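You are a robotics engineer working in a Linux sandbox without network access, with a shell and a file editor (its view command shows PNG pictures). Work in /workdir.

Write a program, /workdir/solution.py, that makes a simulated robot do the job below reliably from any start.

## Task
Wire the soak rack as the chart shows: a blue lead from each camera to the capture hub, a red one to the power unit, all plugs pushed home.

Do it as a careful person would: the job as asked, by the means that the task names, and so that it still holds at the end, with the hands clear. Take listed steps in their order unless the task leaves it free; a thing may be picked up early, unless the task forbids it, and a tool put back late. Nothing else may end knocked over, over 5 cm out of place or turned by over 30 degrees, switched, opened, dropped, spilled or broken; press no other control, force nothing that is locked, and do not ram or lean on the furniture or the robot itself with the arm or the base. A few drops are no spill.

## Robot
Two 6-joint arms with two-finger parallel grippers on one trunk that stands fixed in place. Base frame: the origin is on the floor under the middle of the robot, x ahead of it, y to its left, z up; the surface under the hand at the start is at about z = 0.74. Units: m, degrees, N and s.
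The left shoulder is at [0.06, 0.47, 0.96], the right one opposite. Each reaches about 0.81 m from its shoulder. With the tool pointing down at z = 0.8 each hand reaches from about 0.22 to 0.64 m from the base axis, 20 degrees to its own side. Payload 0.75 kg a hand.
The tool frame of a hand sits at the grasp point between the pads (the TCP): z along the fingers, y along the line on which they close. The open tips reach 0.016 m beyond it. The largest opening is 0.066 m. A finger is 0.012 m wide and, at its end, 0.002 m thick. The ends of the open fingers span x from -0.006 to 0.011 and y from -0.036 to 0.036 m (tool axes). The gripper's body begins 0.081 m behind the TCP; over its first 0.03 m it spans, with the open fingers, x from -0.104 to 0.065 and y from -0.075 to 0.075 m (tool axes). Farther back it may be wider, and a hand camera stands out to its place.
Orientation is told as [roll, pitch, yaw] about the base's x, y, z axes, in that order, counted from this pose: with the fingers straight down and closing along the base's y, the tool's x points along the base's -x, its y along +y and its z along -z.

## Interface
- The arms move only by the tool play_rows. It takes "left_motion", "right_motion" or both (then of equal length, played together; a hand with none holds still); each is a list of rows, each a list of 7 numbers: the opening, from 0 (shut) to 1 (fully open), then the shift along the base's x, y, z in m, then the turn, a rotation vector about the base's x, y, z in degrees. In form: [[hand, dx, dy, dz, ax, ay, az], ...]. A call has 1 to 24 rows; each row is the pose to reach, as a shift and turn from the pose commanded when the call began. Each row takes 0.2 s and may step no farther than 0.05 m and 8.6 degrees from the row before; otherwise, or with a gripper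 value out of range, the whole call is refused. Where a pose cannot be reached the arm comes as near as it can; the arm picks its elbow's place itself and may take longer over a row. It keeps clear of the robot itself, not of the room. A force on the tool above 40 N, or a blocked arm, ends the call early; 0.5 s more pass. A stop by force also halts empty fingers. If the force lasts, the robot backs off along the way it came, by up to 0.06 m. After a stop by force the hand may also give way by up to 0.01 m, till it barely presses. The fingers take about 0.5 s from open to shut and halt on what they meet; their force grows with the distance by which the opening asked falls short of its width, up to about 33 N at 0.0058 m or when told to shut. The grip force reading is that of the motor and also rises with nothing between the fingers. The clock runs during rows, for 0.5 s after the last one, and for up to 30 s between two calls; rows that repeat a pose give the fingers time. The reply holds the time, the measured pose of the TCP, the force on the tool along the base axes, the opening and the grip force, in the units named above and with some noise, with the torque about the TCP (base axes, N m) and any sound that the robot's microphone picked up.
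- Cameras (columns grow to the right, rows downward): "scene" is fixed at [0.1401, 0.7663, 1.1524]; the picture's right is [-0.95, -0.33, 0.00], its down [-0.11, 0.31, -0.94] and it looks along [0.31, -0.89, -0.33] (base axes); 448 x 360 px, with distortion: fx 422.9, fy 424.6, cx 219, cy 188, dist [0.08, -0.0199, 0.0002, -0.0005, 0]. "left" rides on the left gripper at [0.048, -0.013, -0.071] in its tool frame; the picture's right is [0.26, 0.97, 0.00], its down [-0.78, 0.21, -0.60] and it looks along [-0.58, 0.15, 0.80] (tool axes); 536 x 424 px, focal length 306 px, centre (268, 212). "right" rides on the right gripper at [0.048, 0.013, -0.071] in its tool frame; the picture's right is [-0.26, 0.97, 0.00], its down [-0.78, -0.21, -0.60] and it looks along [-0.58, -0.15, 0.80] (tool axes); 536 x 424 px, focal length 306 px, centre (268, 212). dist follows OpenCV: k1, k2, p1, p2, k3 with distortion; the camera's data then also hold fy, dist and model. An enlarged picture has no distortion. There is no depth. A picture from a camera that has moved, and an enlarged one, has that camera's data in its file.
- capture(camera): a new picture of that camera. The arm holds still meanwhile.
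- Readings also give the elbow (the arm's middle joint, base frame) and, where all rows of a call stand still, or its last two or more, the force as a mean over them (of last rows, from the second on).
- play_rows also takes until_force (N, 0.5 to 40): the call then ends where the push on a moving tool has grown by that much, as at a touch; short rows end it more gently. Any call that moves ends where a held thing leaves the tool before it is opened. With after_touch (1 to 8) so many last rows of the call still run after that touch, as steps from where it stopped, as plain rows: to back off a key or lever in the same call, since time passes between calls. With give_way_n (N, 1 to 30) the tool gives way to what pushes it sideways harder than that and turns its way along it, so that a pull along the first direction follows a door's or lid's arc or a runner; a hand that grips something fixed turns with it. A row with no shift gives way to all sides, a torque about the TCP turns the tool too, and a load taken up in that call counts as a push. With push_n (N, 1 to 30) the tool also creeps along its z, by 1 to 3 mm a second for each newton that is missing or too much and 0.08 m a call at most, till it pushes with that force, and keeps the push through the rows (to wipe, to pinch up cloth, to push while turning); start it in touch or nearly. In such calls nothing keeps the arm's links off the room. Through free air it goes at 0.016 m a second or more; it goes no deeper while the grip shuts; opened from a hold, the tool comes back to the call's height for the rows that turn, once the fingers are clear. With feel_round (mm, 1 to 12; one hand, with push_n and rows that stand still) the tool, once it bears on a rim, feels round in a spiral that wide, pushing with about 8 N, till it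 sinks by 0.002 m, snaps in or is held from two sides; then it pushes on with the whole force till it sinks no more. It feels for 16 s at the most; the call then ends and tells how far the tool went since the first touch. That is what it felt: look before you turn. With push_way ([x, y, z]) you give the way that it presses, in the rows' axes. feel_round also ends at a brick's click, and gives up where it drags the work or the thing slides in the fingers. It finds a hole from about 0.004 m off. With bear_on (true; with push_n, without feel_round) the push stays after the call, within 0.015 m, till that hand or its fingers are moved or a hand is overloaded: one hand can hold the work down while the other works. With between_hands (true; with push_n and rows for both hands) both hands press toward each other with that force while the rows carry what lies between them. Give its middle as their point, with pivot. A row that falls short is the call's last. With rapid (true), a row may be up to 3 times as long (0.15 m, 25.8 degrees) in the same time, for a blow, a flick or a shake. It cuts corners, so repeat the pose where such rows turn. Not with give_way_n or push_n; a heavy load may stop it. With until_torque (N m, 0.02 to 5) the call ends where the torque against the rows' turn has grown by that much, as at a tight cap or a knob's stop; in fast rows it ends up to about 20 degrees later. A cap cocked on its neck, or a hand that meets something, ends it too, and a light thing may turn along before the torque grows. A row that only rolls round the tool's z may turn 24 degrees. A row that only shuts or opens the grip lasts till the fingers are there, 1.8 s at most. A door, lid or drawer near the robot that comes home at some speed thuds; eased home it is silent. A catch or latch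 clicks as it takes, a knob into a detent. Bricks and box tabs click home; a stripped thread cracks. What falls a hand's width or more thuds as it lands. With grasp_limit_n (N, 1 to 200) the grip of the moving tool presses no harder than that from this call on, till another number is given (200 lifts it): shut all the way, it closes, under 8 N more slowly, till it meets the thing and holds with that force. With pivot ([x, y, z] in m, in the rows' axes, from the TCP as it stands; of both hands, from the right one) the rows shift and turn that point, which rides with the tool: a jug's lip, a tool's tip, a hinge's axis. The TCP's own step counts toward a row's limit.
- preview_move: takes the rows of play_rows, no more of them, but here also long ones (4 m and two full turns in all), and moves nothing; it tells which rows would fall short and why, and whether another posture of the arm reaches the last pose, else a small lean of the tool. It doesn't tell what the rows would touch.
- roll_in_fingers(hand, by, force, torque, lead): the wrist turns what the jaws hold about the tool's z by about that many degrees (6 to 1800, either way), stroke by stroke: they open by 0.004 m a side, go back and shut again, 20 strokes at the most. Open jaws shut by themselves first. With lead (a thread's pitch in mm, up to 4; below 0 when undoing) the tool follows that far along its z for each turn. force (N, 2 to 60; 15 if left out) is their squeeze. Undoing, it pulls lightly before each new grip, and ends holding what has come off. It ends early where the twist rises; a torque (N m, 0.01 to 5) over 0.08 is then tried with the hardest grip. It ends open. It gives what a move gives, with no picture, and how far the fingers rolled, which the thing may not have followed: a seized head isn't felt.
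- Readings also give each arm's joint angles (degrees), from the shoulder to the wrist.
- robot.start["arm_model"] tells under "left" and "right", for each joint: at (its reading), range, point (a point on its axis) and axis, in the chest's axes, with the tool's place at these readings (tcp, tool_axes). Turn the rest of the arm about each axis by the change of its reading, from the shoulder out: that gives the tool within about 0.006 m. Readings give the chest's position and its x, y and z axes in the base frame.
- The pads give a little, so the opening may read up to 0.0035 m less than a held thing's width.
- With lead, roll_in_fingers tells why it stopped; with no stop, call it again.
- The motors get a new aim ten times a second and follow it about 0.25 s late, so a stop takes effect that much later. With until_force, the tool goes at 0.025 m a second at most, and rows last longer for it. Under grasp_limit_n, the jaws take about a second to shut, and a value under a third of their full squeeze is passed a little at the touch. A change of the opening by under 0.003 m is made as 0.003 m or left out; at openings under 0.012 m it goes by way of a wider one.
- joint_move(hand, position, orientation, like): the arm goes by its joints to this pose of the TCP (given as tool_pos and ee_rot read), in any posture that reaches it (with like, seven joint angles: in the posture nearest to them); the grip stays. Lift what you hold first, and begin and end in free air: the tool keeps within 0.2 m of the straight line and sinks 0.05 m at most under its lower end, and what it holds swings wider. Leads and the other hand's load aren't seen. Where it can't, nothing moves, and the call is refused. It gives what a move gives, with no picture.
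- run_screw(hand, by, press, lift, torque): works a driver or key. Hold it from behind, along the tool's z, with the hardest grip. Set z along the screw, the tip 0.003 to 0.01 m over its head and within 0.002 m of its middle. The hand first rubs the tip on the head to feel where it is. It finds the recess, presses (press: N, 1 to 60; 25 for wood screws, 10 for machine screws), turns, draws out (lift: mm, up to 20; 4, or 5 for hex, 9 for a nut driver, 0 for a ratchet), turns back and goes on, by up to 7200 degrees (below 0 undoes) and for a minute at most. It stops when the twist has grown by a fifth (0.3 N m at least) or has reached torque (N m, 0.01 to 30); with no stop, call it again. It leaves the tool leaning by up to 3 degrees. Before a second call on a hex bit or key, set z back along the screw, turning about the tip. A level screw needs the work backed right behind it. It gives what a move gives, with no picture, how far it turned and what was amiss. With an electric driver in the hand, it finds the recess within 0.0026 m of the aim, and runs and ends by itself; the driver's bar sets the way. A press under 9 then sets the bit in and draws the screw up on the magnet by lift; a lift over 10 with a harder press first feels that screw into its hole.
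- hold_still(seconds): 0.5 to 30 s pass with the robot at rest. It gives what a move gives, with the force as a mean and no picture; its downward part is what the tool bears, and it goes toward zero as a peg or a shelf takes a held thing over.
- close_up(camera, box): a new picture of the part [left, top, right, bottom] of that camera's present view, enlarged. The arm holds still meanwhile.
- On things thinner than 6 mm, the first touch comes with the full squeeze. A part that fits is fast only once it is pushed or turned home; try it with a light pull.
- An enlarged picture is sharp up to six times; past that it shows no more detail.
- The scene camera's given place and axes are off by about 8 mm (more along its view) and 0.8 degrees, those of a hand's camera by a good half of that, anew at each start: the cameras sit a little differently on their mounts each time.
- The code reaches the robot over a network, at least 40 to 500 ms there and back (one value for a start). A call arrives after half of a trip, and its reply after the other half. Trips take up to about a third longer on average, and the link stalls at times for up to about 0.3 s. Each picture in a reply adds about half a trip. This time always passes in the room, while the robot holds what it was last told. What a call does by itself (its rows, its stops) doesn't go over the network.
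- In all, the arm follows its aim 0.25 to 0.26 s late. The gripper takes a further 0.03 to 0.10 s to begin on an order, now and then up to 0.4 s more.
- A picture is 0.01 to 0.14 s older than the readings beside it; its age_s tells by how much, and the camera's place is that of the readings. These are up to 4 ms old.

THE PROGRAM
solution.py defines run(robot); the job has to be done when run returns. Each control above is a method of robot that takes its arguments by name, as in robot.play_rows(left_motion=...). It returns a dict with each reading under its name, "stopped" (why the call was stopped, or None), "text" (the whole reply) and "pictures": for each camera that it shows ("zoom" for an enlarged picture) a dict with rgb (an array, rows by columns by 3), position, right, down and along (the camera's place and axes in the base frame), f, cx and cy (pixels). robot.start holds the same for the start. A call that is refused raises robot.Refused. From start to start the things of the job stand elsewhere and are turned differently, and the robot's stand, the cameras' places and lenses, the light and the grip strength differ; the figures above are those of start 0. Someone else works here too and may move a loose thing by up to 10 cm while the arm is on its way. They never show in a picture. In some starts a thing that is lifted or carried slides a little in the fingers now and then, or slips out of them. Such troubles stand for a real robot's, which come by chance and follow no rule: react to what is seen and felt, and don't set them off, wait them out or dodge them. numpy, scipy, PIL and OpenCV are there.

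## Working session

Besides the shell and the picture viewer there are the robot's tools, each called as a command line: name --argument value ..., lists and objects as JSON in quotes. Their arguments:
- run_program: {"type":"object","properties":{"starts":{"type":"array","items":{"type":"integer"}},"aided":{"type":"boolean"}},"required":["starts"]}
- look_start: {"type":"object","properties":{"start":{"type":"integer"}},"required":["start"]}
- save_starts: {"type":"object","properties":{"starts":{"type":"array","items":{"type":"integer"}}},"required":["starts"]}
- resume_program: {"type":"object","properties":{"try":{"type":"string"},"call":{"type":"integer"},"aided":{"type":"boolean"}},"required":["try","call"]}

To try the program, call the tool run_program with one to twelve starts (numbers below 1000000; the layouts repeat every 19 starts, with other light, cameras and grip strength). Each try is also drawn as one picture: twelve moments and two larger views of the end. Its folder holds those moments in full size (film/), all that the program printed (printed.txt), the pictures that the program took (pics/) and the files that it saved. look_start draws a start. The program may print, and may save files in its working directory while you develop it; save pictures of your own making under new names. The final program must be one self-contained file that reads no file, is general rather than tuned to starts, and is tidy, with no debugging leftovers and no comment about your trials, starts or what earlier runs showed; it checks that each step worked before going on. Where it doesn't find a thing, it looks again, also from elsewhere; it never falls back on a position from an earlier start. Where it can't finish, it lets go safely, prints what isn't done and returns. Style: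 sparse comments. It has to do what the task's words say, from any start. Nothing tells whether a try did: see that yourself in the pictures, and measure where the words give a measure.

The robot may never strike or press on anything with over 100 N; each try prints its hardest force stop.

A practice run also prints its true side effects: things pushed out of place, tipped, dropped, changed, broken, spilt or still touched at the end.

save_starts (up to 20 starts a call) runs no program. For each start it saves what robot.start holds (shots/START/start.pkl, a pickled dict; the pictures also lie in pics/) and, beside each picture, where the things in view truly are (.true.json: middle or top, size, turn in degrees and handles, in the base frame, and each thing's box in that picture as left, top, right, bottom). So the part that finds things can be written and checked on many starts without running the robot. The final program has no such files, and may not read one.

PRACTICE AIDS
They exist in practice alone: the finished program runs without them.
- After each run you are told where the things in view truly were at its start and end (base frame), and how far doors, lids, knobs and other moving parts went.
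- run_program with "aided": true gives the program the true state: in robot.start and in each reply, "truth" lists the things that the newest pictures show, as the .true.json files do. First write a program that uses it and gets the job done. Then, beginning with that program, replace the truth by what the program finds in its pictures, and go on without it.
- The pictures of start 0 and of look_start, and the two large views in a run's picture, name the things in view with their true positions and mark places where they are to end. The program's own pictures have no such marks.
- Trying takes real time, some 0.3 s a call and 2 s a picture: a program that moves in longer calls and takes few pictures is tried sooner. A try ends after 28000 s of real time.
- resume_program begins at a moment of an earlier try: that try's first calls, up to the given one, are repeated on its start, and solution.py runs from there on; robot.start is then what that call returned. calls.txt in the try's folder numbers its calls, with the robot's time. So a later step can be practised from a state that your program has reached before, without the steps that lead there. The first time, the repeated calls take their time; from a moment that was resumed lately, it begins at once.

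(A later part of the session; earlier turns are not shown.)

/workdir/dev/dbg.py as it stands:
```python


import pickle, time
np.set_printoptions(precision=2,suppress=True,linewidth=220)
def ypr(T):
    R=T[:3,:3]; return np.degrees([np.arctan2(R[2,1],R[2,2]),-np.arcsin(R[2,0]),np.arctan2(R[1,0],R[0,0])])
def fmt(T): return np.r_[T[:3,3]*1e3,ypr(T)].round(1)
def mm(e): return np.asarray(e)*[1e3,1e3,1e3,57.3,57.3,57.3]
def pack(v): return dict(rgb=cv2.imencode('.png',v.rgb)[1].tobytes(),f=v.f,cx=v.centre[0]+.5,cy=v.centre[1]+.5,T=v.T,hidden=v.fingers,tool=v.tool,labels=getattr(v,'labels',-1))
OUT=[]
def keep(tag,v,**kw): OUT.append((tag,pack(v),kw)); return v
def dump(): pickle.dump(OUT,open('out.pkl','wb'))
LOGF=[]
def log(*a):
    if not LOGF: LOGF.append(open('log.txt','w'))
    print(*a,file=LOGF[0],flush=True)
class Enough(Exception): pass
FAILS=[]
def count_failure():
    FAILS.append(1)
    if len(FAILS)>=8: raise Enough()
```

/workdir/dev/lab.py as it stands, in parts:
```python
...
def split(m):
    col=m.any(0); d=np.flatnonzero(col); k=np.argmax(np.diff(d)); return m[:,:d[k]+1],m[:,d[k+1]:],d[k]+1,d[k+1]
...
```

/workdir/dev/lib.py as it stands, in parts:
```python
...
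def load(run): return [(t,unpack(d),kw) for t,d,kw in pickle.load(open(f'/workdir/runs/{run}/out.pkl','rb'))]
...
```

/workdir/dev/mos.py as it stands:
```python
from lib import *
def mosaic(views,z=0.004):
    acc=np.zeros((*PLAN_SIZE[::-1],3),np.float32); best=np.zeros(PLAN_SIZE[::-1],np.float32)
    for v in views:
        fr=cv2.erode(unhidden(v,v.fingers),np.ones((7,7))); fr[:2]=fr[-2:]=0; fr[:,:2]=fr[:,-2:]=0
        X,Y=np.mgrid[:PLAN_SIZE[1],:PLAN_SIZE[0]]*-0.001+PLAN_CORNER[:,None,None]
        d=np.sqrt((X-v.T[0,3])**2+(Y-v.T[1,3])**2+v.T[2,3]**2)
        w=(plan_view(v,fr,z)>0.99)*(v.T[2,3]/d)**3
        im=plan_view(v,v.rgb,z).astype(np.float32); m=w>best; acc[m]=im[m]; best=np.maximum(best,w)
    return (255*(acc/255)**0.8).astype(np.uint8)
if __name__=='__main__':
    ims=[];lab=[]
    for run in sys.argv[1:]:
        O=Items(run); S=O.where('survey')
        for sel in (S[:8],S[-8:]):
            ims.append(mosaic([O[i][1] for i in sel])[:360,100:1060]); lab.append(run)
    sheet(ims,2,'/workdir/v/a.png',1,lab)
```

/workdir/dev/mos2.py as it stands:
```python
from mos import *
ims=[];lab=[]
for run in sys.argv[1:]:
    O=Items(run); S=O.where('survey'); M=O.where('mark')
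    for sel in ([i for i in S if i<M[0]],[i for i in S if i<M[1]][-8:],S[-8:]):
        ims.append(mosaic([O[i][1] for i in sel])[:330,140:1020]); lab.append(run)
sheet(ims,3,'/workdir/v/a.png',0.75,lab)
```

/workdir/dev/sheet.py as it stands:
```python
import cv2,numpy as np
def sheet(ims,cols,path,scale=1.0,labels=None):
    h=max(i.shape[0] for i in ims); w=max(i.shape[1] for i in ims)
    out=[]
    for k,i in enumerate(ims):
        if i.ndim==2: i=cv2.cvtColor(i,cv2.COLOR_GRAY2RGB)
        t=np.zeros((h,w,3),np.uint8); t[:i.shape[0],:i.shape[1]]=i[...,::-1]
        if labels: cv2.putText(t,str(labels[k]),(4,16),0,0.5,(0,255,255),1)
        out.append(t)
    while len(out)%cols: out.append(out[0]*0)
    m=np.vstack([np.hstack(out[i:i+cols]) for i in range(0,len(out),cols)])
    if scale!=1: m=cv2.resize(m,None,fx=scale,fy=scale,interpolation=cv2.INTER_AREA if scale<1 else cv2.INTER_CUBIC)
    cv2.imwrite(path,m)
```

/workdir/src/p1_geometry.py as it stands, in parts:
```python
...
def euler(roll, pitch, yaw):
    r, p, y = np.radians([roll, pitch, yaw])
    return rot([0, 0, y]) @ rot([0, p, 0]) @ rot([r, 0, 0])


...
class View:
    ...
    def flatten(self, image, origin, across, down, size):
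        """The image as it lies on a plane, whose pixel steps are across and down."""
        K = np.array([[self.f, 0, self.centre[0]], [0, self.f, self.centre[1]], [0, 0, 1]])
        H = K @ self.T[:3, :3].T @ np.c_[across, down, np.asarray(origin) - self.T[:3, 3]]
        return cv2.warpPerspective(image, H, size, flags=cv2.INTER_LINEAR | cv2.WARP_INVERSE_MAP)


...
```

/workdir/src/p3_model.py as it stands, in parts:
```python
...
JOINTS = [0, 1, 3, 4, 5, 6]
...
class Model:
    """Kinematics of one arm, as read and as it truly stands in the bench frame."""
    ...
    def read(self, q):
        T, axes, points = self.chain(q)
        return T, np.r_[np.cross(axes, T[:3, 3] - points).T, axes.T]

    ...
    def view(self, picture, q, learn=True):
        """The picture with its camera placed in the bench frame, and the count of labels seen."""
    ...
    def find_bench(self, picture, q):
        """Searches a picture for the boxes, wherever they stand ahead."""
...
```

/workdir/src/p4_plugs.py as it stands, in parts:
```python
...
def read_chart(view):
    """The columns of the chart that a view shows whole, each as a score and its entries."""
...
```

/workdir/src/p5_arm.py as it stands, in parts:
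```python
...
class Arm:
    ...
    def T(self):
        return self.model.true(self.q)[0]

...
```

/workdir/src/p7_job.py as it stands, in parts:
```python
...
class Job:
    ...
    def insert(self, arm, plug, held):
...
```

```bash
cd /workdir; python dev/mos2.py 015_start1 015_start14 015_start17; for r in 1 14 17; do echo ---- $r; grep -h "==\|FAIL\|pop\|STOP\|relay" runs/015_start$r/log.txt | cut -c1-150; done
```

```text
---- 1
== tidy blue plug [-123.8  367.5    4.6    1.7    0.5   28.7] [-170.  343.    5.    0.   -0.    0.] t 85.2 pic 9
== tidy blue plug [-100.9  324.7    3.7   -5.6   -0.1   27.7] [-170.  297.    5.    0.   -0.    0.] t 118.1 pic 12
== tidy blue plug [-98.3 251.    4.8  -0.3  -0.3   8.8] [-170.  253.    5.    0.   -0.    0.] t 146.1 pic 16
== tidy blue plug [-98.4 204.2   4.1  -4.1  -0.4   5.5] [-170.  207.    5.    0.   -0.    0.] t 173.1 pic 19
== tidy blue plug [-78.9 109.8   5.   -0.1   0.5 -14.1] [-170.  117.    5.    0.   -0.    0.] t 201.7 pic 23
== tidy blue plug [-73.5 159.3   4.3   1.   -0.7  -8.7] [-170.  163.    5.    0.   -0.    0.] t 227.2 pic 26
== tidy blue plug [-61.6  65.9   4.8   0.2   0.6   3.1] [-170.   73.    5.    0.   -0.    0.] t 255.6 pic 30
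== tidy blue plug [-58.5  17.2   3.7  -6.3   0.    2.5] [-170.   27.    5.    0.   -0.    0.] t 283.3 pic 33
== tidy red plug [ -44.5 -142.9    5.8   -0.1    0.3  -12.8] [-170. -153.    6.    0.   -0.    0.] t 313.4 pic 37
== tidy red plug [-34.  -95.3   5.5   0.4   0.3 -12.7] [-170. -107.    6.    0.   -0.    0.] t 347.1 pic 40
== tidy red plug [-96.2 -26.    5.8   0.    0.1  -3. ] [-170.  -17.    6.    0.   -0.    0.] t 379.4 pic 44
== tidy red plug [-99.1 -74.7   5.2  -0.3  -0.1  -3.3] [-170.  -63.    6.    0.   -0.    0.] t 409.0 pic 47
== tidy red plug [ -66.6 -276.4    5.9    0.    -0.5 -162.8] [-170. -273.    6.    0.   -0.    0.] t 437.7 pic 51
  FAILED it lies out of reach
== tidy red plug [ -54.  -221.6    5.6    0.1    0.6   17.6] [-170. -237.    6.    0.   -0.    0.] t 442.7 pic 52
== tidy red plug [ -39.6 -267.8    5.1   -0.4    0.1   17.5] [-170. -283.    6.    0.   -0.    0.] t 472.4 pic 55
== blue plug for hub port 4 [-163.3   77.3    4.7   -0.    -0.7   11.6] t 535.3 pic 68
== blue plug for camera D [-169.    27.8    4.1   -3.8   -0.5    5.4] t 587.3 pic 74
  relay left -20 0 [-151.   24.    5.    0.   -0.    0.]
== blue plug for camera D [-151.   24.    5.    0.   -0.    0.] t 636.2 pic 77
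== red plug for camera A [-167.5  -17.8    5.2   -0.6    0.1    0.1] t 692.3 pic 82
== red plug for power unit port 1 [-168.9  -63.     5.2   -0.2    0.1    2.7] t 746.3 pic 87
== blue plug for hub port 2 [-169.3  162.6    4.7   -0.3   -0.6   -8. ] t 800.4 pic 92
== blue plug for camera C [-162.8  113.5    4.    -3.9    0.4  -12.4] t 850.5 pic 97
  relay left -20 0 [-182.3   77.9    5.     0.    -0.    25. ]
== blue plug for camera C [-182.3   77.9    5.     0.    -0.    25. ] t 888.7 pic 100
== red plug for power unit port 3 [-166.9 -157.5    5.6    0.     0.1  -11.2] t 945.3 pic 105
== red plug for camera B [-169.6 -109.9    5.4   -0.5   -0.    -9.5] t 991.1 pic 110
  FAILED it sits badly in the fingers
== red plug for camera B [-166.   12.    6.    0.   -0.    0.] t 1039.8 pic 114
== blue plug for hub port 1 [-168.7  256.7    4.3    0.6    0.9   13.1] t 1104.3 pic 119
== blue plug for camera B [-169.5  191.7    4.4   -0.2   -0.4   -1.8] t 1152.0 pic 124
  FAILED it was not found
== blue plug for camera B [-169.5  191.7    4.4   -0.2   -0.4   -1.8] t 1228.9 pic 143
  FAILED it was not found
== blue plug for camera B [-169.5  191.7    4.4   -0.2   -0.4   -1.8] t 1304.6 pic 162
  FAILED it was not found
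== blue plug for camera B [-169.5  191.7    4.4   -0.2   -0.4   -1.8] t 1380.4 pic 181
  FAILED it was not found
== red plug for power unit port 4 [-167.2 -276.5    5.7    0.1    0.1   23.3] t 1456.3 pic 200
== red plug for camera C [-168.7 -224.1    5.3    0.3    0.4   34.3] t 1507.9 pic 205
== blue plug for hub port 3 [-167.5  346.6    4.5   -0.3    0.8   22.8] t 1555.0 pic 210
== blue plug for camera A [-168.1  299.9    4.2   -4.3   -0.5   12.2] t 1604.0 pic 215
== red plug for power unit port 2 [ -13.5 -401.4    5.7   -0.1    0.2   14.1] t 1677.4 pic 222
== red plug for camera D [ -25.4 -354.     5.4   -0.6    0.1   14.3] t 1730.5 pic 227
== blue plug for camera B [-169.5  191.7    4.4   -0.2   -0.4   -1.8] t 1816.7 pic 247
  FAILED the fingers closed to 0 mm
== blue plug for camera B [-117.8  109.5    5.     0.    -0.   -34.1] t 1876.9 pic 259
  FAILED it did not go into its socket
       ['heard: pop']
== blue plug for camera B [-46. 120.   5.   0.  -0.   0.] t 2066.7 pic 284
== blue plug for camera A [  0.4 122.2  32.    0.8   0.1  -0.1] t 2198.7 pic 294
---- 14
== tidy blue plug [-26.8 346.7   4.5   1.5   0.    1.7] [-170.  373.    5.    0.   -0.    0.] t 101.2 pic 9
== tidy blue plug [-25.  298.8   4.7  -0.7   0.6   1.9] [-170.  327.    5.    0.   -0.    0.] t 134.8 pic 12
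  FAILED it was not found
== tidy blue plug [-72.8  96.9   4.6  -1.9   0.5   4.9] [-170.  103.    5.    0.   -0.    0.] t 222.6 pic 32
== tidy blue plug [-68.1  49.1   4.1  -0.5   1.2   5. ] [-170.   57.    5.    0.   -0.    0.] t 258.2 pic 35
== tidy red plug [-45.3 -76.5   5.5   0.    1.3 -18.4] [-170.  -33.    6.    0.   -0.    0.] t 289.4 pic 39
== tidy red plug [-30.5 -30.6   5.4   0.1  -0.2 -18.8] [-170.   13.    6.    0.   -0.    0.] t 316.7 pic 42
== tidy red plug [ -94.5 -274.2    5.6    0.4    0.2  -25.7] [-170. -253.    6.    0.   -0.    0.] t 350.0 pic 46
== tidy red plug [ -73.  -230.7    5.3    0.1   -0.3  -26.3] [-170. -207.    6.    0.   -0.    0.] t 377.4 pic 49
== tidy red plug [ -52.4 -307.3    5.5   -0.3    0.7    9.3] [-170. -317.    6.    0.   -0.    0.] t 410.2 pic 53
== tidy red plug [ -45.  -354.7    5.2   -0.2    0.1    9. ] [-170. -363.    6.    0.   -0.    0.] t 442.9 pic 56
== tidy blue plug [-169.9  374.3    4.4    2.4   -0.6    2.4] [-170.  373.    5.    0.   -0.    0.] t 475.0 pic 60
== tidy blue plug [-18.8 297.7   5.   -2.   -0.5   0.3] [-170.  327.    5.    0.   -0.    0.] t 480.8 pic 62
== tidy blue plug [-132.   281.6    4.2   -2.4    0.3   23.4] [-170.  283.    5.    0.   -0.    0.] t 516.9 pic 66
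== tidy blue plug [-100.1  244.2    3.7   -5.4    0.1   29.6] [-170.  237.    5.    0.   -0.    0.] t 545.7 pic 69
== tidy blue plug [-91.2 177.8   4.1  -6.4  -0.1  -5.4] [-170.  193.    5.    0.   -0.    0.] t 578.8 pic 73
== tidy blue plug [-101.4  130.3    3.7   -7.5    0.1   -3.7] [-170.  147.    5.    0.   -0.    0.] t 607.1 pic 76
== tidy red plug [-138.9  -96.6    5.4   -0.2    0.4    6.9] [-170. -123.    6.    0.   -0.    0.] t 639.8 pic 80
== tidy red plug [-144.7  -54.5    5.2    0.4    0.     2.9] [-170.  -77.    6.    0.   -0.    0.] t 670.9 pic 83
== blue plug for hub port 4 [-168.9  107.4    4.3    0.2    0.7   18.7] t 733.7 pic 96
== blue plug for camera D [-169.1   61.     4.    -4.7   -0.     4.7] t 826.4 pic 103
== blue plug for hub port 2 [-169.2  192.3    4.8   -0.2    0.1    2.1] t 884.0 pic 108
== blue plug for camera C [-169.5  146.3    3.9   -6.2   -0.2    1.2] t 938.9 pic 113
  relay left -20 0 [-151.  120.    5.    0.   -0.    0.]
== blue plug for camera C [-151.  120.    5.    0.   -0.    0.] t 997.9 pic 116
== red plug for camera A [-164.1    7.9    5.6   -0.     0.8  -15.3] t 1075.3 pic 122
== red plug for power unit port 1 [-166.7  -36.     5.2   -0.6    0.   -14.8] t 1123.0 pic 127
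== red plug for camera B [-169.9  -76.1    5.3    0.1   -0.2   -1. ] t 1175.5 pic 132
== red plug for power unit port 3 [-170.4 -121.2    5.2   -0.4    0.1    0.9] t 1225.7 pic 137
== blue plug for hub port 1 [-168.7  381.9    4.5    0.8    0.5   30.5] t 1280.9 pic 142
== blue plug for camera B [-166.9  335.5    4.3   -3.     0.9   22.8] t 1350.9 pic 148
  relay left -20 0 [-182.3  173.9    5.     0.    -0.    25. ]
== blue plug for camera B [-182.3  173.9    5.     0.    -0.    25. ] t 1413.2 pic 151
== red plug for power unit port 4 [-167.7 -262.2    5.5   -0.2    1.1  -29.9] t 1514.4 pic 158
== red plug for camera C [-163.7 -212.4    5.4    0.5    0.   -22.4] t 1566.8 pic 163
== blue plug for hub port 3 [-169.4  290.9    4.2    0.4    1.1   38.4] t 1619.1 pic 168
== blue plug for camera A [-156.4  251.9    4.3   -1.8   -0.7   20.3] t 1712.2 pic 175
  relay left -20 180 [-178.8  250.1    5.     0.    -0.   -85. ]
== blue plug for camera A [-178.8  250.1    5.     0.    -0.   -85. ] t 1758.7 pic 178
  relay left -20 180 [-193.8  250.1    5.     0.    -0.   -85. ]
  FAILED it is no longer where it was
== blue plug for camera A [-193.9  249.1    5.5   -2.8   -0.6 -137.6] t 1778.8 pic 181
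  relay left -20 180 [-193.8  250.1    5.     0.    -0.   -85. ]
  FAILED it is no longer where it was
== blue plug for camera A [-193.9  249.1    4.9   -4.3    0.7 -137.4] t 1795.9 pic 184
  relay left -20 180 [-193.8  250.1    5.     0.    -0.   -85. ]
  FAILED it is no longer where it was
== red plug for power unit port 2 [-168.6 -356.2    5.8   -0.2   -0.3   19.6] t 1813.0 pic 187
== red plug for camera D [-170.7 -303.8    5.4    0.5    0.3   31.2] t 1867.5 pic 192
  relay right -20 180 [-193.8 -313.9    6.     0.    -0.   -85. ]
== red plug for camera D [-193.8 -313.9    6.     0.    -0.   -85. ] t 1905.5 pic 195
  relay right -20 180 [-193.8 -325.9    6.     0.    -0.   -85. ]
== red plug for camera D [-193.8 -325.9    6.     0.    -0.   -85. ] t 1952.1 pic 198
  relay right -20 180 [-193.8 -337.9    6.     0.    -0.   -85. ]
== red plug for camera D [-193.8 -337.9    6.     0.    -0.   -85. ] t 1998.5 pic 201
  relay right -20 180 [-193.8 -349.9    6.     0.    -0.   -85. ]
== blue plug for camera A [-193.8  249.1    5.    -4.5    0.8 -137.3] t 2087.8 pic 218
  relay left -20 180 [-193.8  250.1    5.     0.    -0.   -85. ]
  FAILED it is no longer where it was
== blue plug for camera A [-193.7  249.     4.7   -3.1    0.9 -137.3] t 2103.5 pic 221
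  relay left -20 180 [-193.8  250.1    5.     0.    -0.   -85. ]
  FAILED it is no longer where it was
== blue plug for camera A [-193.9  249.     4.9   -3.8    0.7 -137.3] t 2120.6 pic 224
  relay left -20 180 [-193.8  250.1    5.     0.    -0.   -85. ]
  FAILED it is no longer where it was
== blue plug for camera A [-193.9  249.     5.    -4.4    0.7 -137.3] t 2137.7 pic 227
  relay left -20 180 [-193.8  250.1    5.     0.    -0.   -85. ]
  FAILED it is no longer where it was
== red plug for camera D [-193.8 -349.9    6.     0.    -0.   -85. ] t 2154.8 pic 230
  relay right -20 180 [-193.8 -361.9    6.     0.    -0.   -85. ]
== red plug for camera D [-193.8 -361.9    6.     0.    -0.   -85. ] t 2200.2 pic 233
  relay right -20 180 [-193.8 -373.9    6.     0.    -0.   -85. ]
== red plug for camera D [-193.8 -373.9    6.     0.    -0.   -85. ] t 2245.6 pic 236
  relay right -20 180 [-163.8 -373.9    6.     0.    -0.   -85. ]
== red plug for camera D [-163.8 -373.9    6.     0.    -0.   -85. ] t 2293.1 pic 239
== blue plug for camera A [-193.9  249.     4.9   -3.8    0.7 -137.3] t 2396.3 pic 260
  relay left -20 180 [-193.8  250.1    5.     0.    -0.   -85. ]
  FAILED it is no longer where it was
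---- 17
== tidy blue plug [-60.2 317.6   4.6   3.4  -0.3 -21.3] [-170.  337.    5.    0.   -0.    0.] t 93.1 pic 9
== tidy blue plug [-42.3 362.5   3.9   1.6  -0.  -21.5] [-170.  383.    5.    0.   -0.    0.] t 124.2 pic 12
== tidy blue plug [-35.9 187.3   4.6   0.    0.5  -8.2] [-170.  263.    5.    0.   -0.    0.] t 158.0 pic 16
== tidy blue plug [-42.8 138.6   3.7  -6.6   0.1  -9. ] [-170.  217.    5.    0.   -0.    0.] t 184.6 pic 19
== tidy blue plug [-135.3  160.2    4.8    0.1   -0.3   20. ] [-170.  127.    5.    0.   -0.    0.] t 216.8 pic 23
== tidy blue plug [-138.7  197.2    4.2    0.8   -0.5   10.6] [-170.  173.    5.    0.   -0.    0.] t 246.7 pic 26
== tidy red plug [-79.7 -66.4   5.9   0.2   0.1 -13.1] [-170.  -63.    6.    0.   -0.    0.] t 277.5 pic 30
== tidy red plug [-68.9 -19.5   5.6  -0.2   0.2 -13.1] [-170.  -17.    6.    0.   -0.    0.] t 313.3 pic 33
== tidy blue plug [-94.2  26.2   5.    0.9  -0.    0. ] [-170.   27.    5.    0.   -0.    0.] t 343.6 pic 37
== tidy blue plug [-93.6  74.2   4.2   2.3   0.3  -0.1] [-170.   73.    5.    0.   -0.    0.] t 369.9 pic 40
== tidy red plug [ -75.1 -162.1    4.9   -0.3    2.7  -13.7] [-170. -153.    6.    0.   -0.    0.] t 408.1 pic 44
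== tidy red plug [ -69.9 -112.     5.5    0.    -0.    -7.1] [-170. -107.    6.    0.   -0.    0.] t 441.3 pic 47
== tidy red plug [-121.7 -227.5    5.3    0.     0.7   -8.6] [-170. -217.    6.    0.   -0.    0.] t 470.1 pic 51
== tidy red plug [-128.6 -274.7    5.1    0.1    0.    -8.4] [-170. -263.    6.    0.   -0.    0.] t 498.8 pic 54
== tidy red plug [ -58.9 -319.8    5.6    0.4    0.5   25.6] [-170. -337.    6.    0.   -0.    0.] t 528.8 pic 58
== tidy red plug [ -38.3 -363.1    5.2   -0.2    0.2   25.3] [-170. -383.    6.    0.   -0.    0.] t 558.4 pic 61
== blue plug for camera D [-166.5   24.3    4.9    0.2   -0.6   -8.4] t 617.8 pic 74
== blue plug for hub port 4 [-169.3   73.8    4.4    2.8    0.2   -3.1] t 678.0 pic 79
== red plug for camera A [-170.3  -19.9    5.7    0.2    0.    -4.7] t 734.7 pic 84
== red plug for power unit port 1 [-166.3  -69.1    4.9   -0.3    0.1  -13.6] t 783.7 pic 89
== blue plug for camera B [-169.   128.5    4.4   -0.2    0.7    6.2] t 840.9 pic 94
== blue plug for hub port 1 [-169.4  174.4    4.4    0.4   -0.4    0.3] t 889.9 pic 99
== red plug for power unit port 3 [-167.2 -159.8    5.8   -0.     0.1  -16.1] t 938.4 pic 104
== red plug for camera B [-169.  -110.4    5.4    0.1    0.   -10.4] t 985.5 pic 109
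== blue plug for hub port 2 [-169.6  324.2    4.5    1.8    0.4  -47.1] t 1045.2 pic 115
== blue plug for camera C [-159.7  373.4    4.1    2.7   -0.1  -29.2] t 1099.4 pic 120
  relay left -20 0 [-182.3   77.9    5.     0.    -0.    25. ]
== blue plug for camera C [-182.3   77.9    5.     0.    -0.    25. ] t 1168.3 pic 123
== red plug for power unit port 4 [-161.1 -369.4    5.8    0.     0.1   31.6] t 1226.7 pic 128
== red plug for camera C [-170.6 -321.4    5.6   -0.2    0.1   43. ] t 1277.9 pic 133
== blue plug for hub port 3 [-169.7  275.6    4.2    0.5    1.2   34.1] t 1330.5 pic 138
== blue plug for camera A [-169.4  225.6    4.8   -0.1    1.    21.3] t 1384.4 pic 143
== red plug for power unit port 2 [-168.5 -262.5    5.8    0.    -0.4    0.7] t 1452.6 pic 149
== red plug for camera D [-168.8 -218.9    5.6   -0.2   -0.1   -7. ] t 1502.8 pic 154
```

View /workdir/v/a.png

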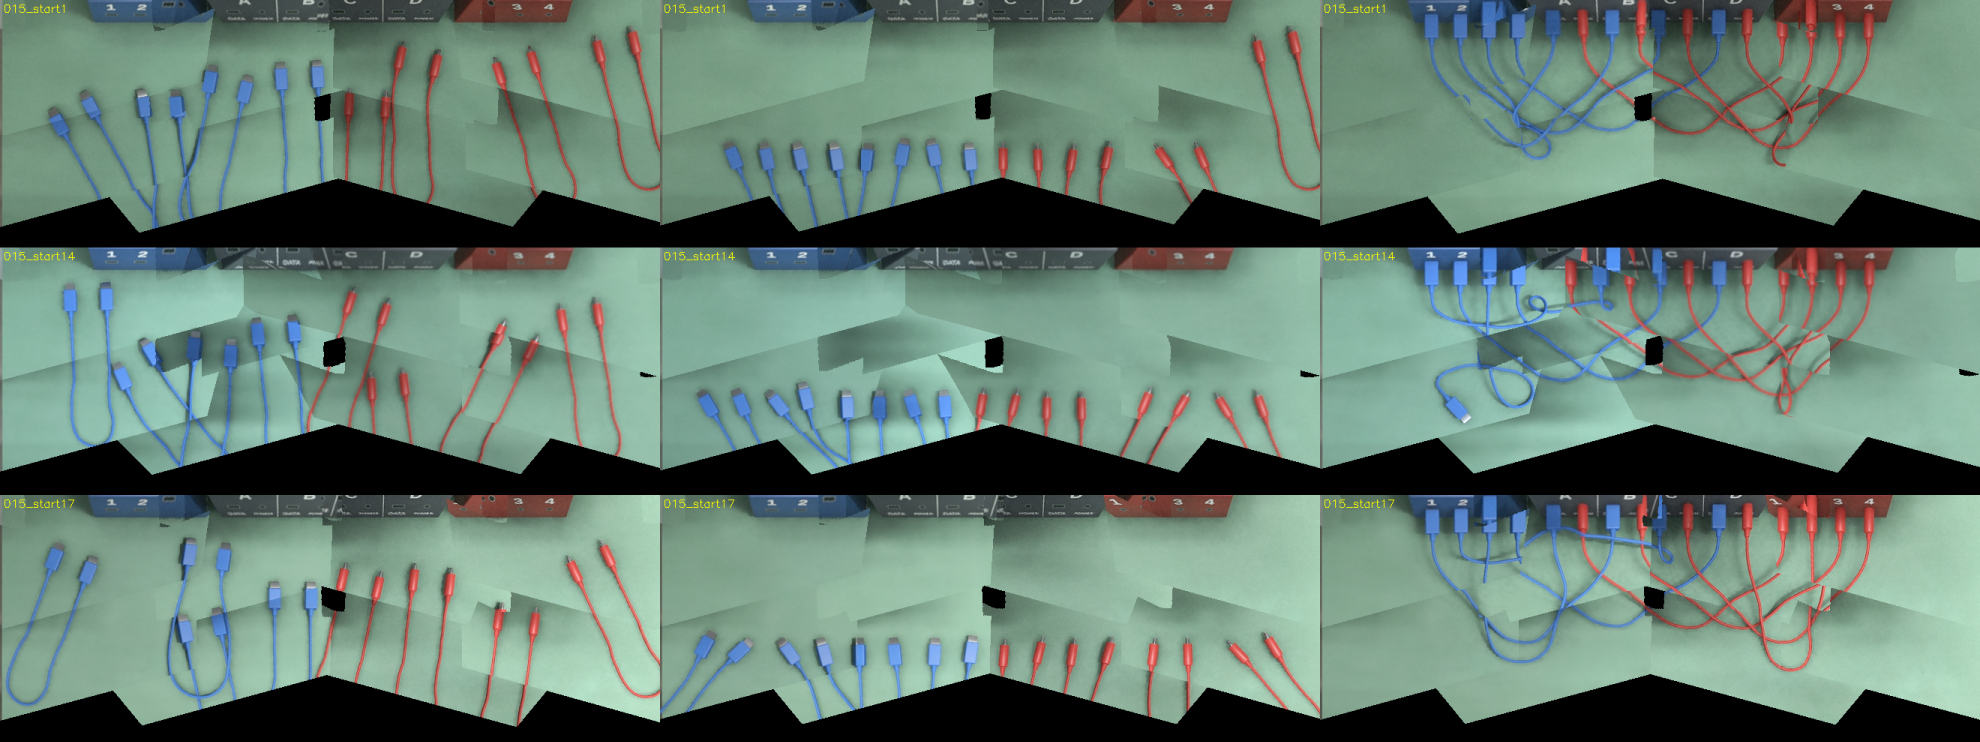

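```bash
cd /workdir && cat > dev/mates.py <<'E'
import sys,re,numpy as np
np.set_printoptions(precision=0,suppress=True,linewidth=200)
def arr(l): return np.array(re.search(r'\[([^\]]*)\]',l).group(1).split(),float)
for run in sys.argv[1:]:
    L=open(f'/workdir/runs/{run}/log.txt').read().splitlines()
    sock={re.match(r'(.*?) \[',l).group(1):float(l.split()[-1])*1e3 for l in L if re.match(r'(blue|red) plug for',l)}
    names=list(sock); 
    for a,b in zip(names[::2],names[1::2]):
        ia=[i for i,l in enumerate(L) if l.startswith('== '+a)]; ib=[i for i,l in enumerate(L) if l.startswith('== '+b)]
        if not ia or not ib: continue
        A=arr(L[ia[0]]); B=arr(L[ib[0]]); C=next((arr(l) for l in L[ib[0]:ib[0]+12] if l.startswith('  close')),B*np.nan)
        print(run[4:],a[:4],'first',A[[0,1,5]],'->',sock[a],'| mate',B[[0,1,5]],'->',C[[0,1,2,3,5]],'socket',sock[b])
E
python dev/mates.py 015_start1 015_start14 015_start17; cat runs/015_start2/log.txt; ls runs/015_start2/pics | tail -30
```

```text
start1 blue first [-163.   77.   12.] -> 189.0 | mate [-169.   28.    5.] -> [-166.   12.    4.    0.  -60.] socket -88.0
start1 red  first [-168.  -18.    0.] -> 88.0 | mate [-169.  -63.    3.] -> [-170.  -80.    6.   -1.  -57.] socket -189.0
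start1 blue first [-169.  163.   -8.] -> 257.0 | mate [-163.  114.  -12.] -> [-163.  114.    3.    1.  -14.] socket -18.0
start1 red  first [-167. -158.  -11.] -> -257.0 | mate [-170. -110.  -10.] -> [-173.  -86.    6.    0.   56.] socket 18.0
start1 blue first [-169.  257.   13.] -> 291.0 | mate [-170.  192.   -2.] -> [nan nan nan nan nan] socket 52.0
start1 red  first [-167. -276.   23.] -> -291.0 | mate [-169. -224.   34.] -> [-169. -223.    6.    2.   32.] socket -52.0
start1 blue first [-168.  347.   23.] -> 223.0 | mate [-168.  300.   12.] -> [-188.  321.    4.   -1.   90.] socket 122.0
start1 red  first [ -14. -401.   14.] -> -223.0 | mate [ -25. -354.   14.] -> [ -29. -362.    5.   -1.  -36.] socket -122.0
start14 blue first [-169.  107.   19.] -> 189.0 | mate [-169.   61.    5.] -> [-165.   46.    4.    1.  -56.] socket -88.0
start14 blue first [-169.  192.    2.] -> 257.0 | mate [-170.  146.    1.] -> [-163.  141.    4.    0.  -52.] socket -18.0
start14 red  first [-164.    8.  -15.] -> 88.0 | mate [-167.  -36.  -15.] -> [-166.  -39.    6.    1.  -29.] socket -189.0
start14 red  first [-170.  -76.   -1.] -> 18.0 | mate [-170. -121.    1.] -> [-172. -140.    5.   -0.  -57.] socket -257.0
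start14 blue first [-169.  382.   30.] -> 291.0 | mate [-167.  336.   23.] -> [-165.  341.    4.    0.   55.] socket 52.0
start14 red  first [-168. -262.  -30.] -> -291.0 | mate [-164. -212.  -22.] -> [-157. -184.    6.   -2.   47.] socket -52.0
start14 blue first [-169.  291.   38.] -> 223.0 | mate [-156.  252.   20.] -> [-156.  271.    5.   -0.  117.] socket 122.0
start14 red  first [-169. -356.   20.] -> -223.0 | mate [-171. -304.   31.] -> [-187. -315.    4.    3. -110.] socket -122.0
start17 blue first [-166.   24.   -8.] -> -88.0 | mate [-169.   74.   -3.] -> [-165.   86.    4.   -0.   57.] socket 189.0
start17 red  first [-170.  -20.   -5.] -> 88.0 | mate [-166.  -69.  -14.] -> [-168.  -78.    5.   -4.  -49.] socket -189.0
start17 blue first [-169.  128.    6.] -> 52.0 | mate [-169.  174.    0.] -> [-168.  188.    4.   -2.   51.] socket 291.0
start17 red  first [-167. -160.  -16.] -> -257.0 | mate [-169. -110.  -10.] -> [-166.  -90.    5.    8.   58.] socket 18.0
start17 blue first [-170.  324.  -47.] -> 257.0 | mate [-160.  373.  -29.] -> [-145.  393.    5.    1.   48.] socket -18.0
start17 red  first [-161. -369.   32.] -> -291.0 | mate [-171. -321.   43.] -> [-171. -320.    5.   -4.   40.] socket -52.0
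start17 blue first [-170.  276.   34.] -> 223.0 | mate [-169.  226.   21.] -> [-167.  226.    4.    0.   29.] socket 122.0
start17 red  first [-168. -262.    1.] -> -223.0 | mate [-169. -219.   -7.] -> [-167. -202.    6.   -2.   19.] socket -122.0
027_right.json
027_right.png
030_right.json
030_right.png
032_right.json
032_right.png
035_right.json
035_right.png
037_right.json
037_right.png
040_right.json
040_right.png
044_left.json
044_left.png
046_left.json
046_left.png
049_left.json
049_left.png
053_right.json
053_right.png
055_right.json
055_right.png
058_right.json
058_right.png
062_left.json
062_left.png
064_left.json
064_left.png
067_left.json
067_left.pngcat: runs/015_start2/log.txt: No such file or directory
```

```bash
cd /workdir && python dev/split.py 015_start1 2>/dev/null; python dev/split.py 015_start14 2>/dev/null; cat dev/split.py; python - <<'E'
import sys; sys.path.insert(0,'dev')
from lib import *
ims=[];lab=[]
for f in sorted(glob.glob('runs/015_start2/pics/*.png'))[-12:]:
    ims.append(cv2.imread(f)[::-1,::-1,::-1]); lab.append(f[-13:])
sheet(ims,4,'v/a.png',0.85,lab)
E
```

```text
015_start1 338
015_start14 272
import pickle,sys,os
for run in sys.argv[1:]:
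    p=f'/workdir/runs/{run}/out.pkl'
    O=pickle.load(open(p,'rb')); d=f'/workdir/runs/{run}/items'; os.makedirs(d,exist_ok=True)
    for i,o in enumerate(O): pickle.dump(o,open(f'{d}/{i:04d}_{o[0].split()[0]}.pkl','wb'))
    print(run,len(O)); del O; os.remove(p)
```

View /workdir/v/a.png

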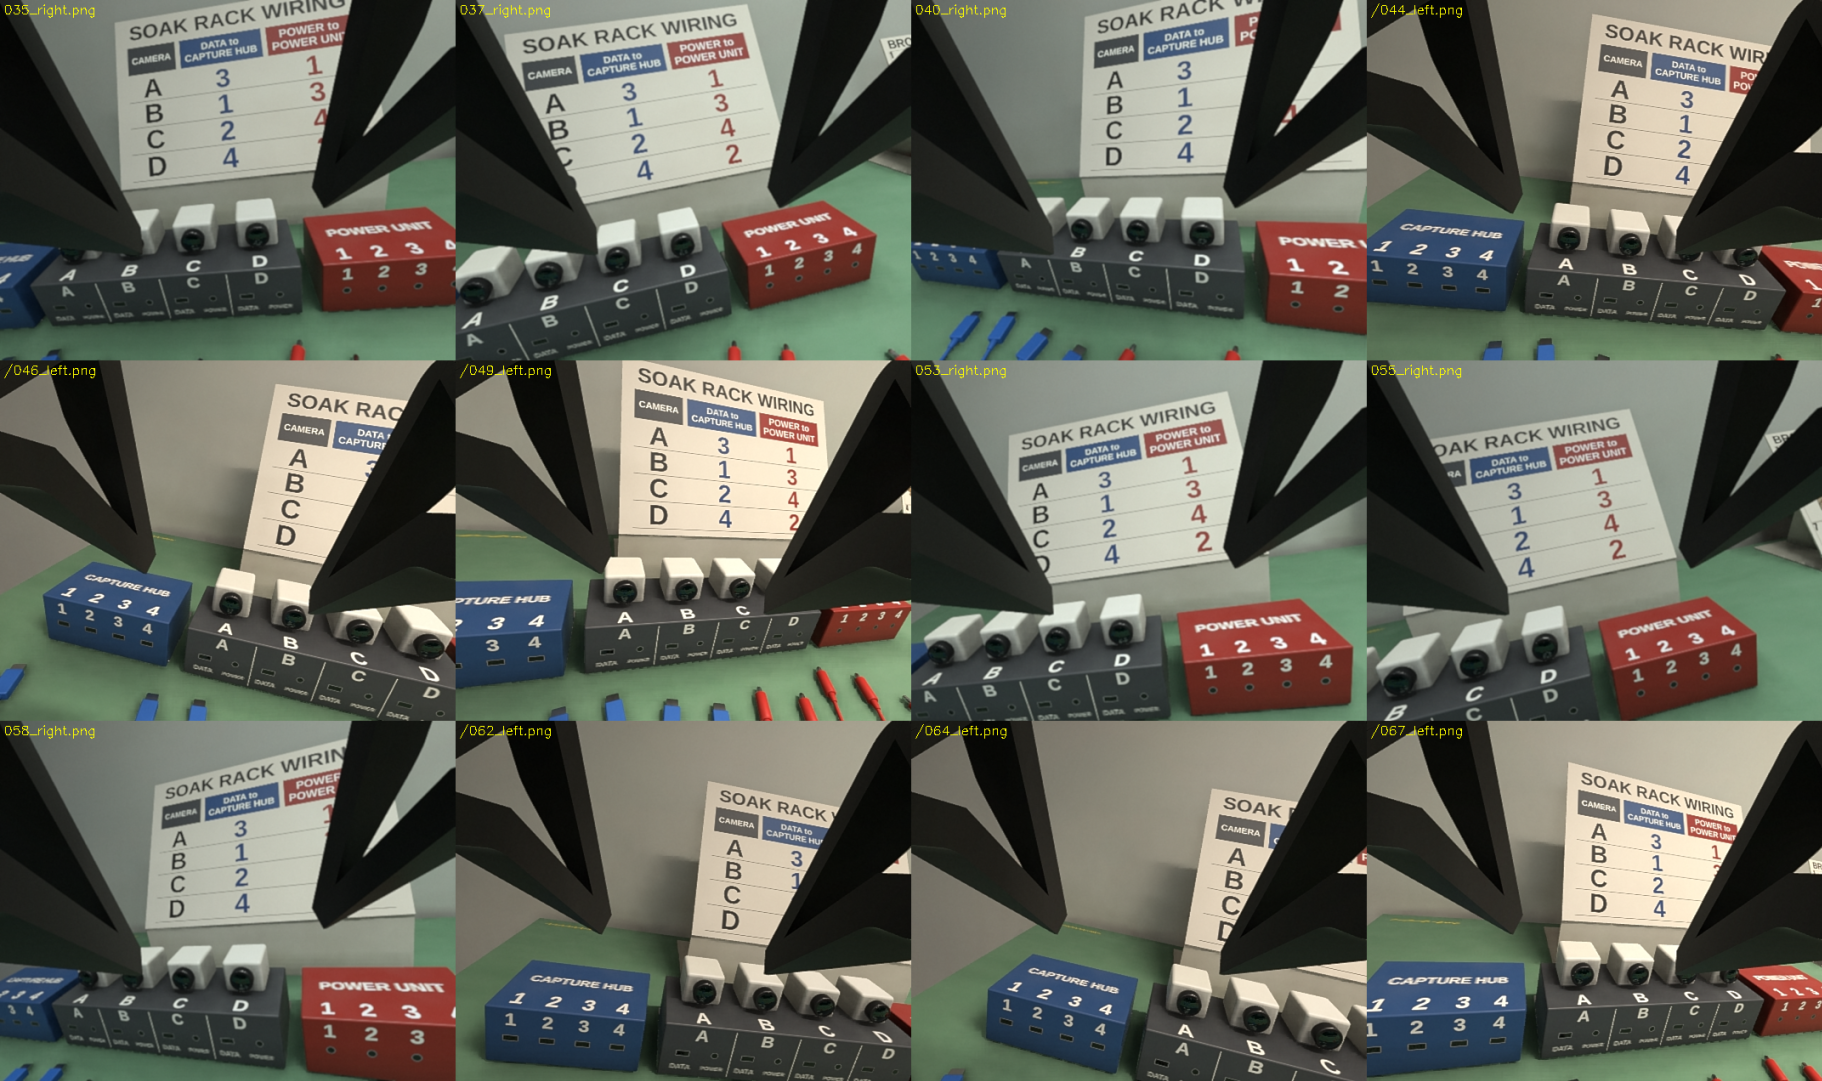

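```bash
cd /workdir && cat > dev/replay.py <<'E'
from lib import *
import json
def pictures(run):
    for f in sorted(glob.glob(f'/workdir/runs/{run}/pics/*.png'),key=lambda f:int(f.split('/')[-1].split('_')[0])):
        side=f.split('_')[-1][:-4]
        if side in('left','right'):
            d=json.load(open(f[:-3]+'json')); yield f,side,d
def replay(run,start,n=99):
    st=pickle.load(open(f'/workdir/shots/{start%19}/start.pkl','rb'))
    M={s:Model(st,s) for s in('left','right')}; Q={s:np.radians(st[f'{s}_joint angles'])[JOINTS] for s in M}; seen=set()
    for f,side,d in list(pictures(run))[:n]:
        if f.split('/')[-1].startswith('000'): continue
        p=dict(d); p['rgb']=cv2.imread(f)[:,:,::-1].copy()
        if 'f' not in p: print(d); 
        if side not in seen:
            if M[side].find_bench(p,Q[side]): seen.add(side)
            continue
        yield f,M[side].view(p,Q[side])
if __name__=='__main__':
    ims=[];lab=[]
    for f,v in replay(sys.argv[1],int(sys.argv[2]),int(sys.argv[3])):
        if v.T[2,3]>0.24:
            r=read_chart(v); print(f[-14:],v.labels,r)
            down = -0.001 * euler(0, 30, 0)[:, 2]
            ims.append(v.flatten(v.rgb, [0.19, 0.35, 0.15] - 170 * down, [0, -0.001, 0], down, (700, 280))); lab.append(f[-14:])
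    sheet(ims,3,'/workdir/v/a.png',0.9,lab)
E
python dev/replay.py 015_start2 2 99
```

```text
s/006_left.png 8 {}
/022_right.png 14 {}
/035_right.png 26 {'camera': (np.float32(0.9325813), ('A', 'B', 'C', 'D'))}
/037_right.png 28 {'red': (np.float32(0.97511566), ('1', '3', '4', '2'))}
/040_right.png 23 {'camera': (np.float32(0.9458272), ('A', 'B', 'C', 'D'))}
s/044_left.png 28 {'camera': (np.float32(0.92366207), ('A', 'B', 'C', 'D'))}
s/046_left.png 30 {'camera': (np.float32(0.9354638), ('A', 'B', 'C', 'D'))}
s/049_left.png 23 {'camera': (np.float32(0.9205109), ('A', 'B', 'C', 'D'))}
/053_right.png 30 {'red': (np.float32(0.9745523), ('1', '3', '4', '2'))}
/055_right.png 18 {'red': (np.float32(0.9695472), ('1', '3', '4', '2'))}
/058_right.png 33 {'camera': (np.float32(0.93277466), ('A', 'B', 'C', 'D'))}
s/062_left.png 31 {'camera': (np.float32(0.9232662), ('A', 'B', 'C', 'D'))}
s/064_left.png 20 {}
s/067_left.png 30 {'camera': (np.float32(0.91598624), ('A', 'B', 'C', 'D'))}
```

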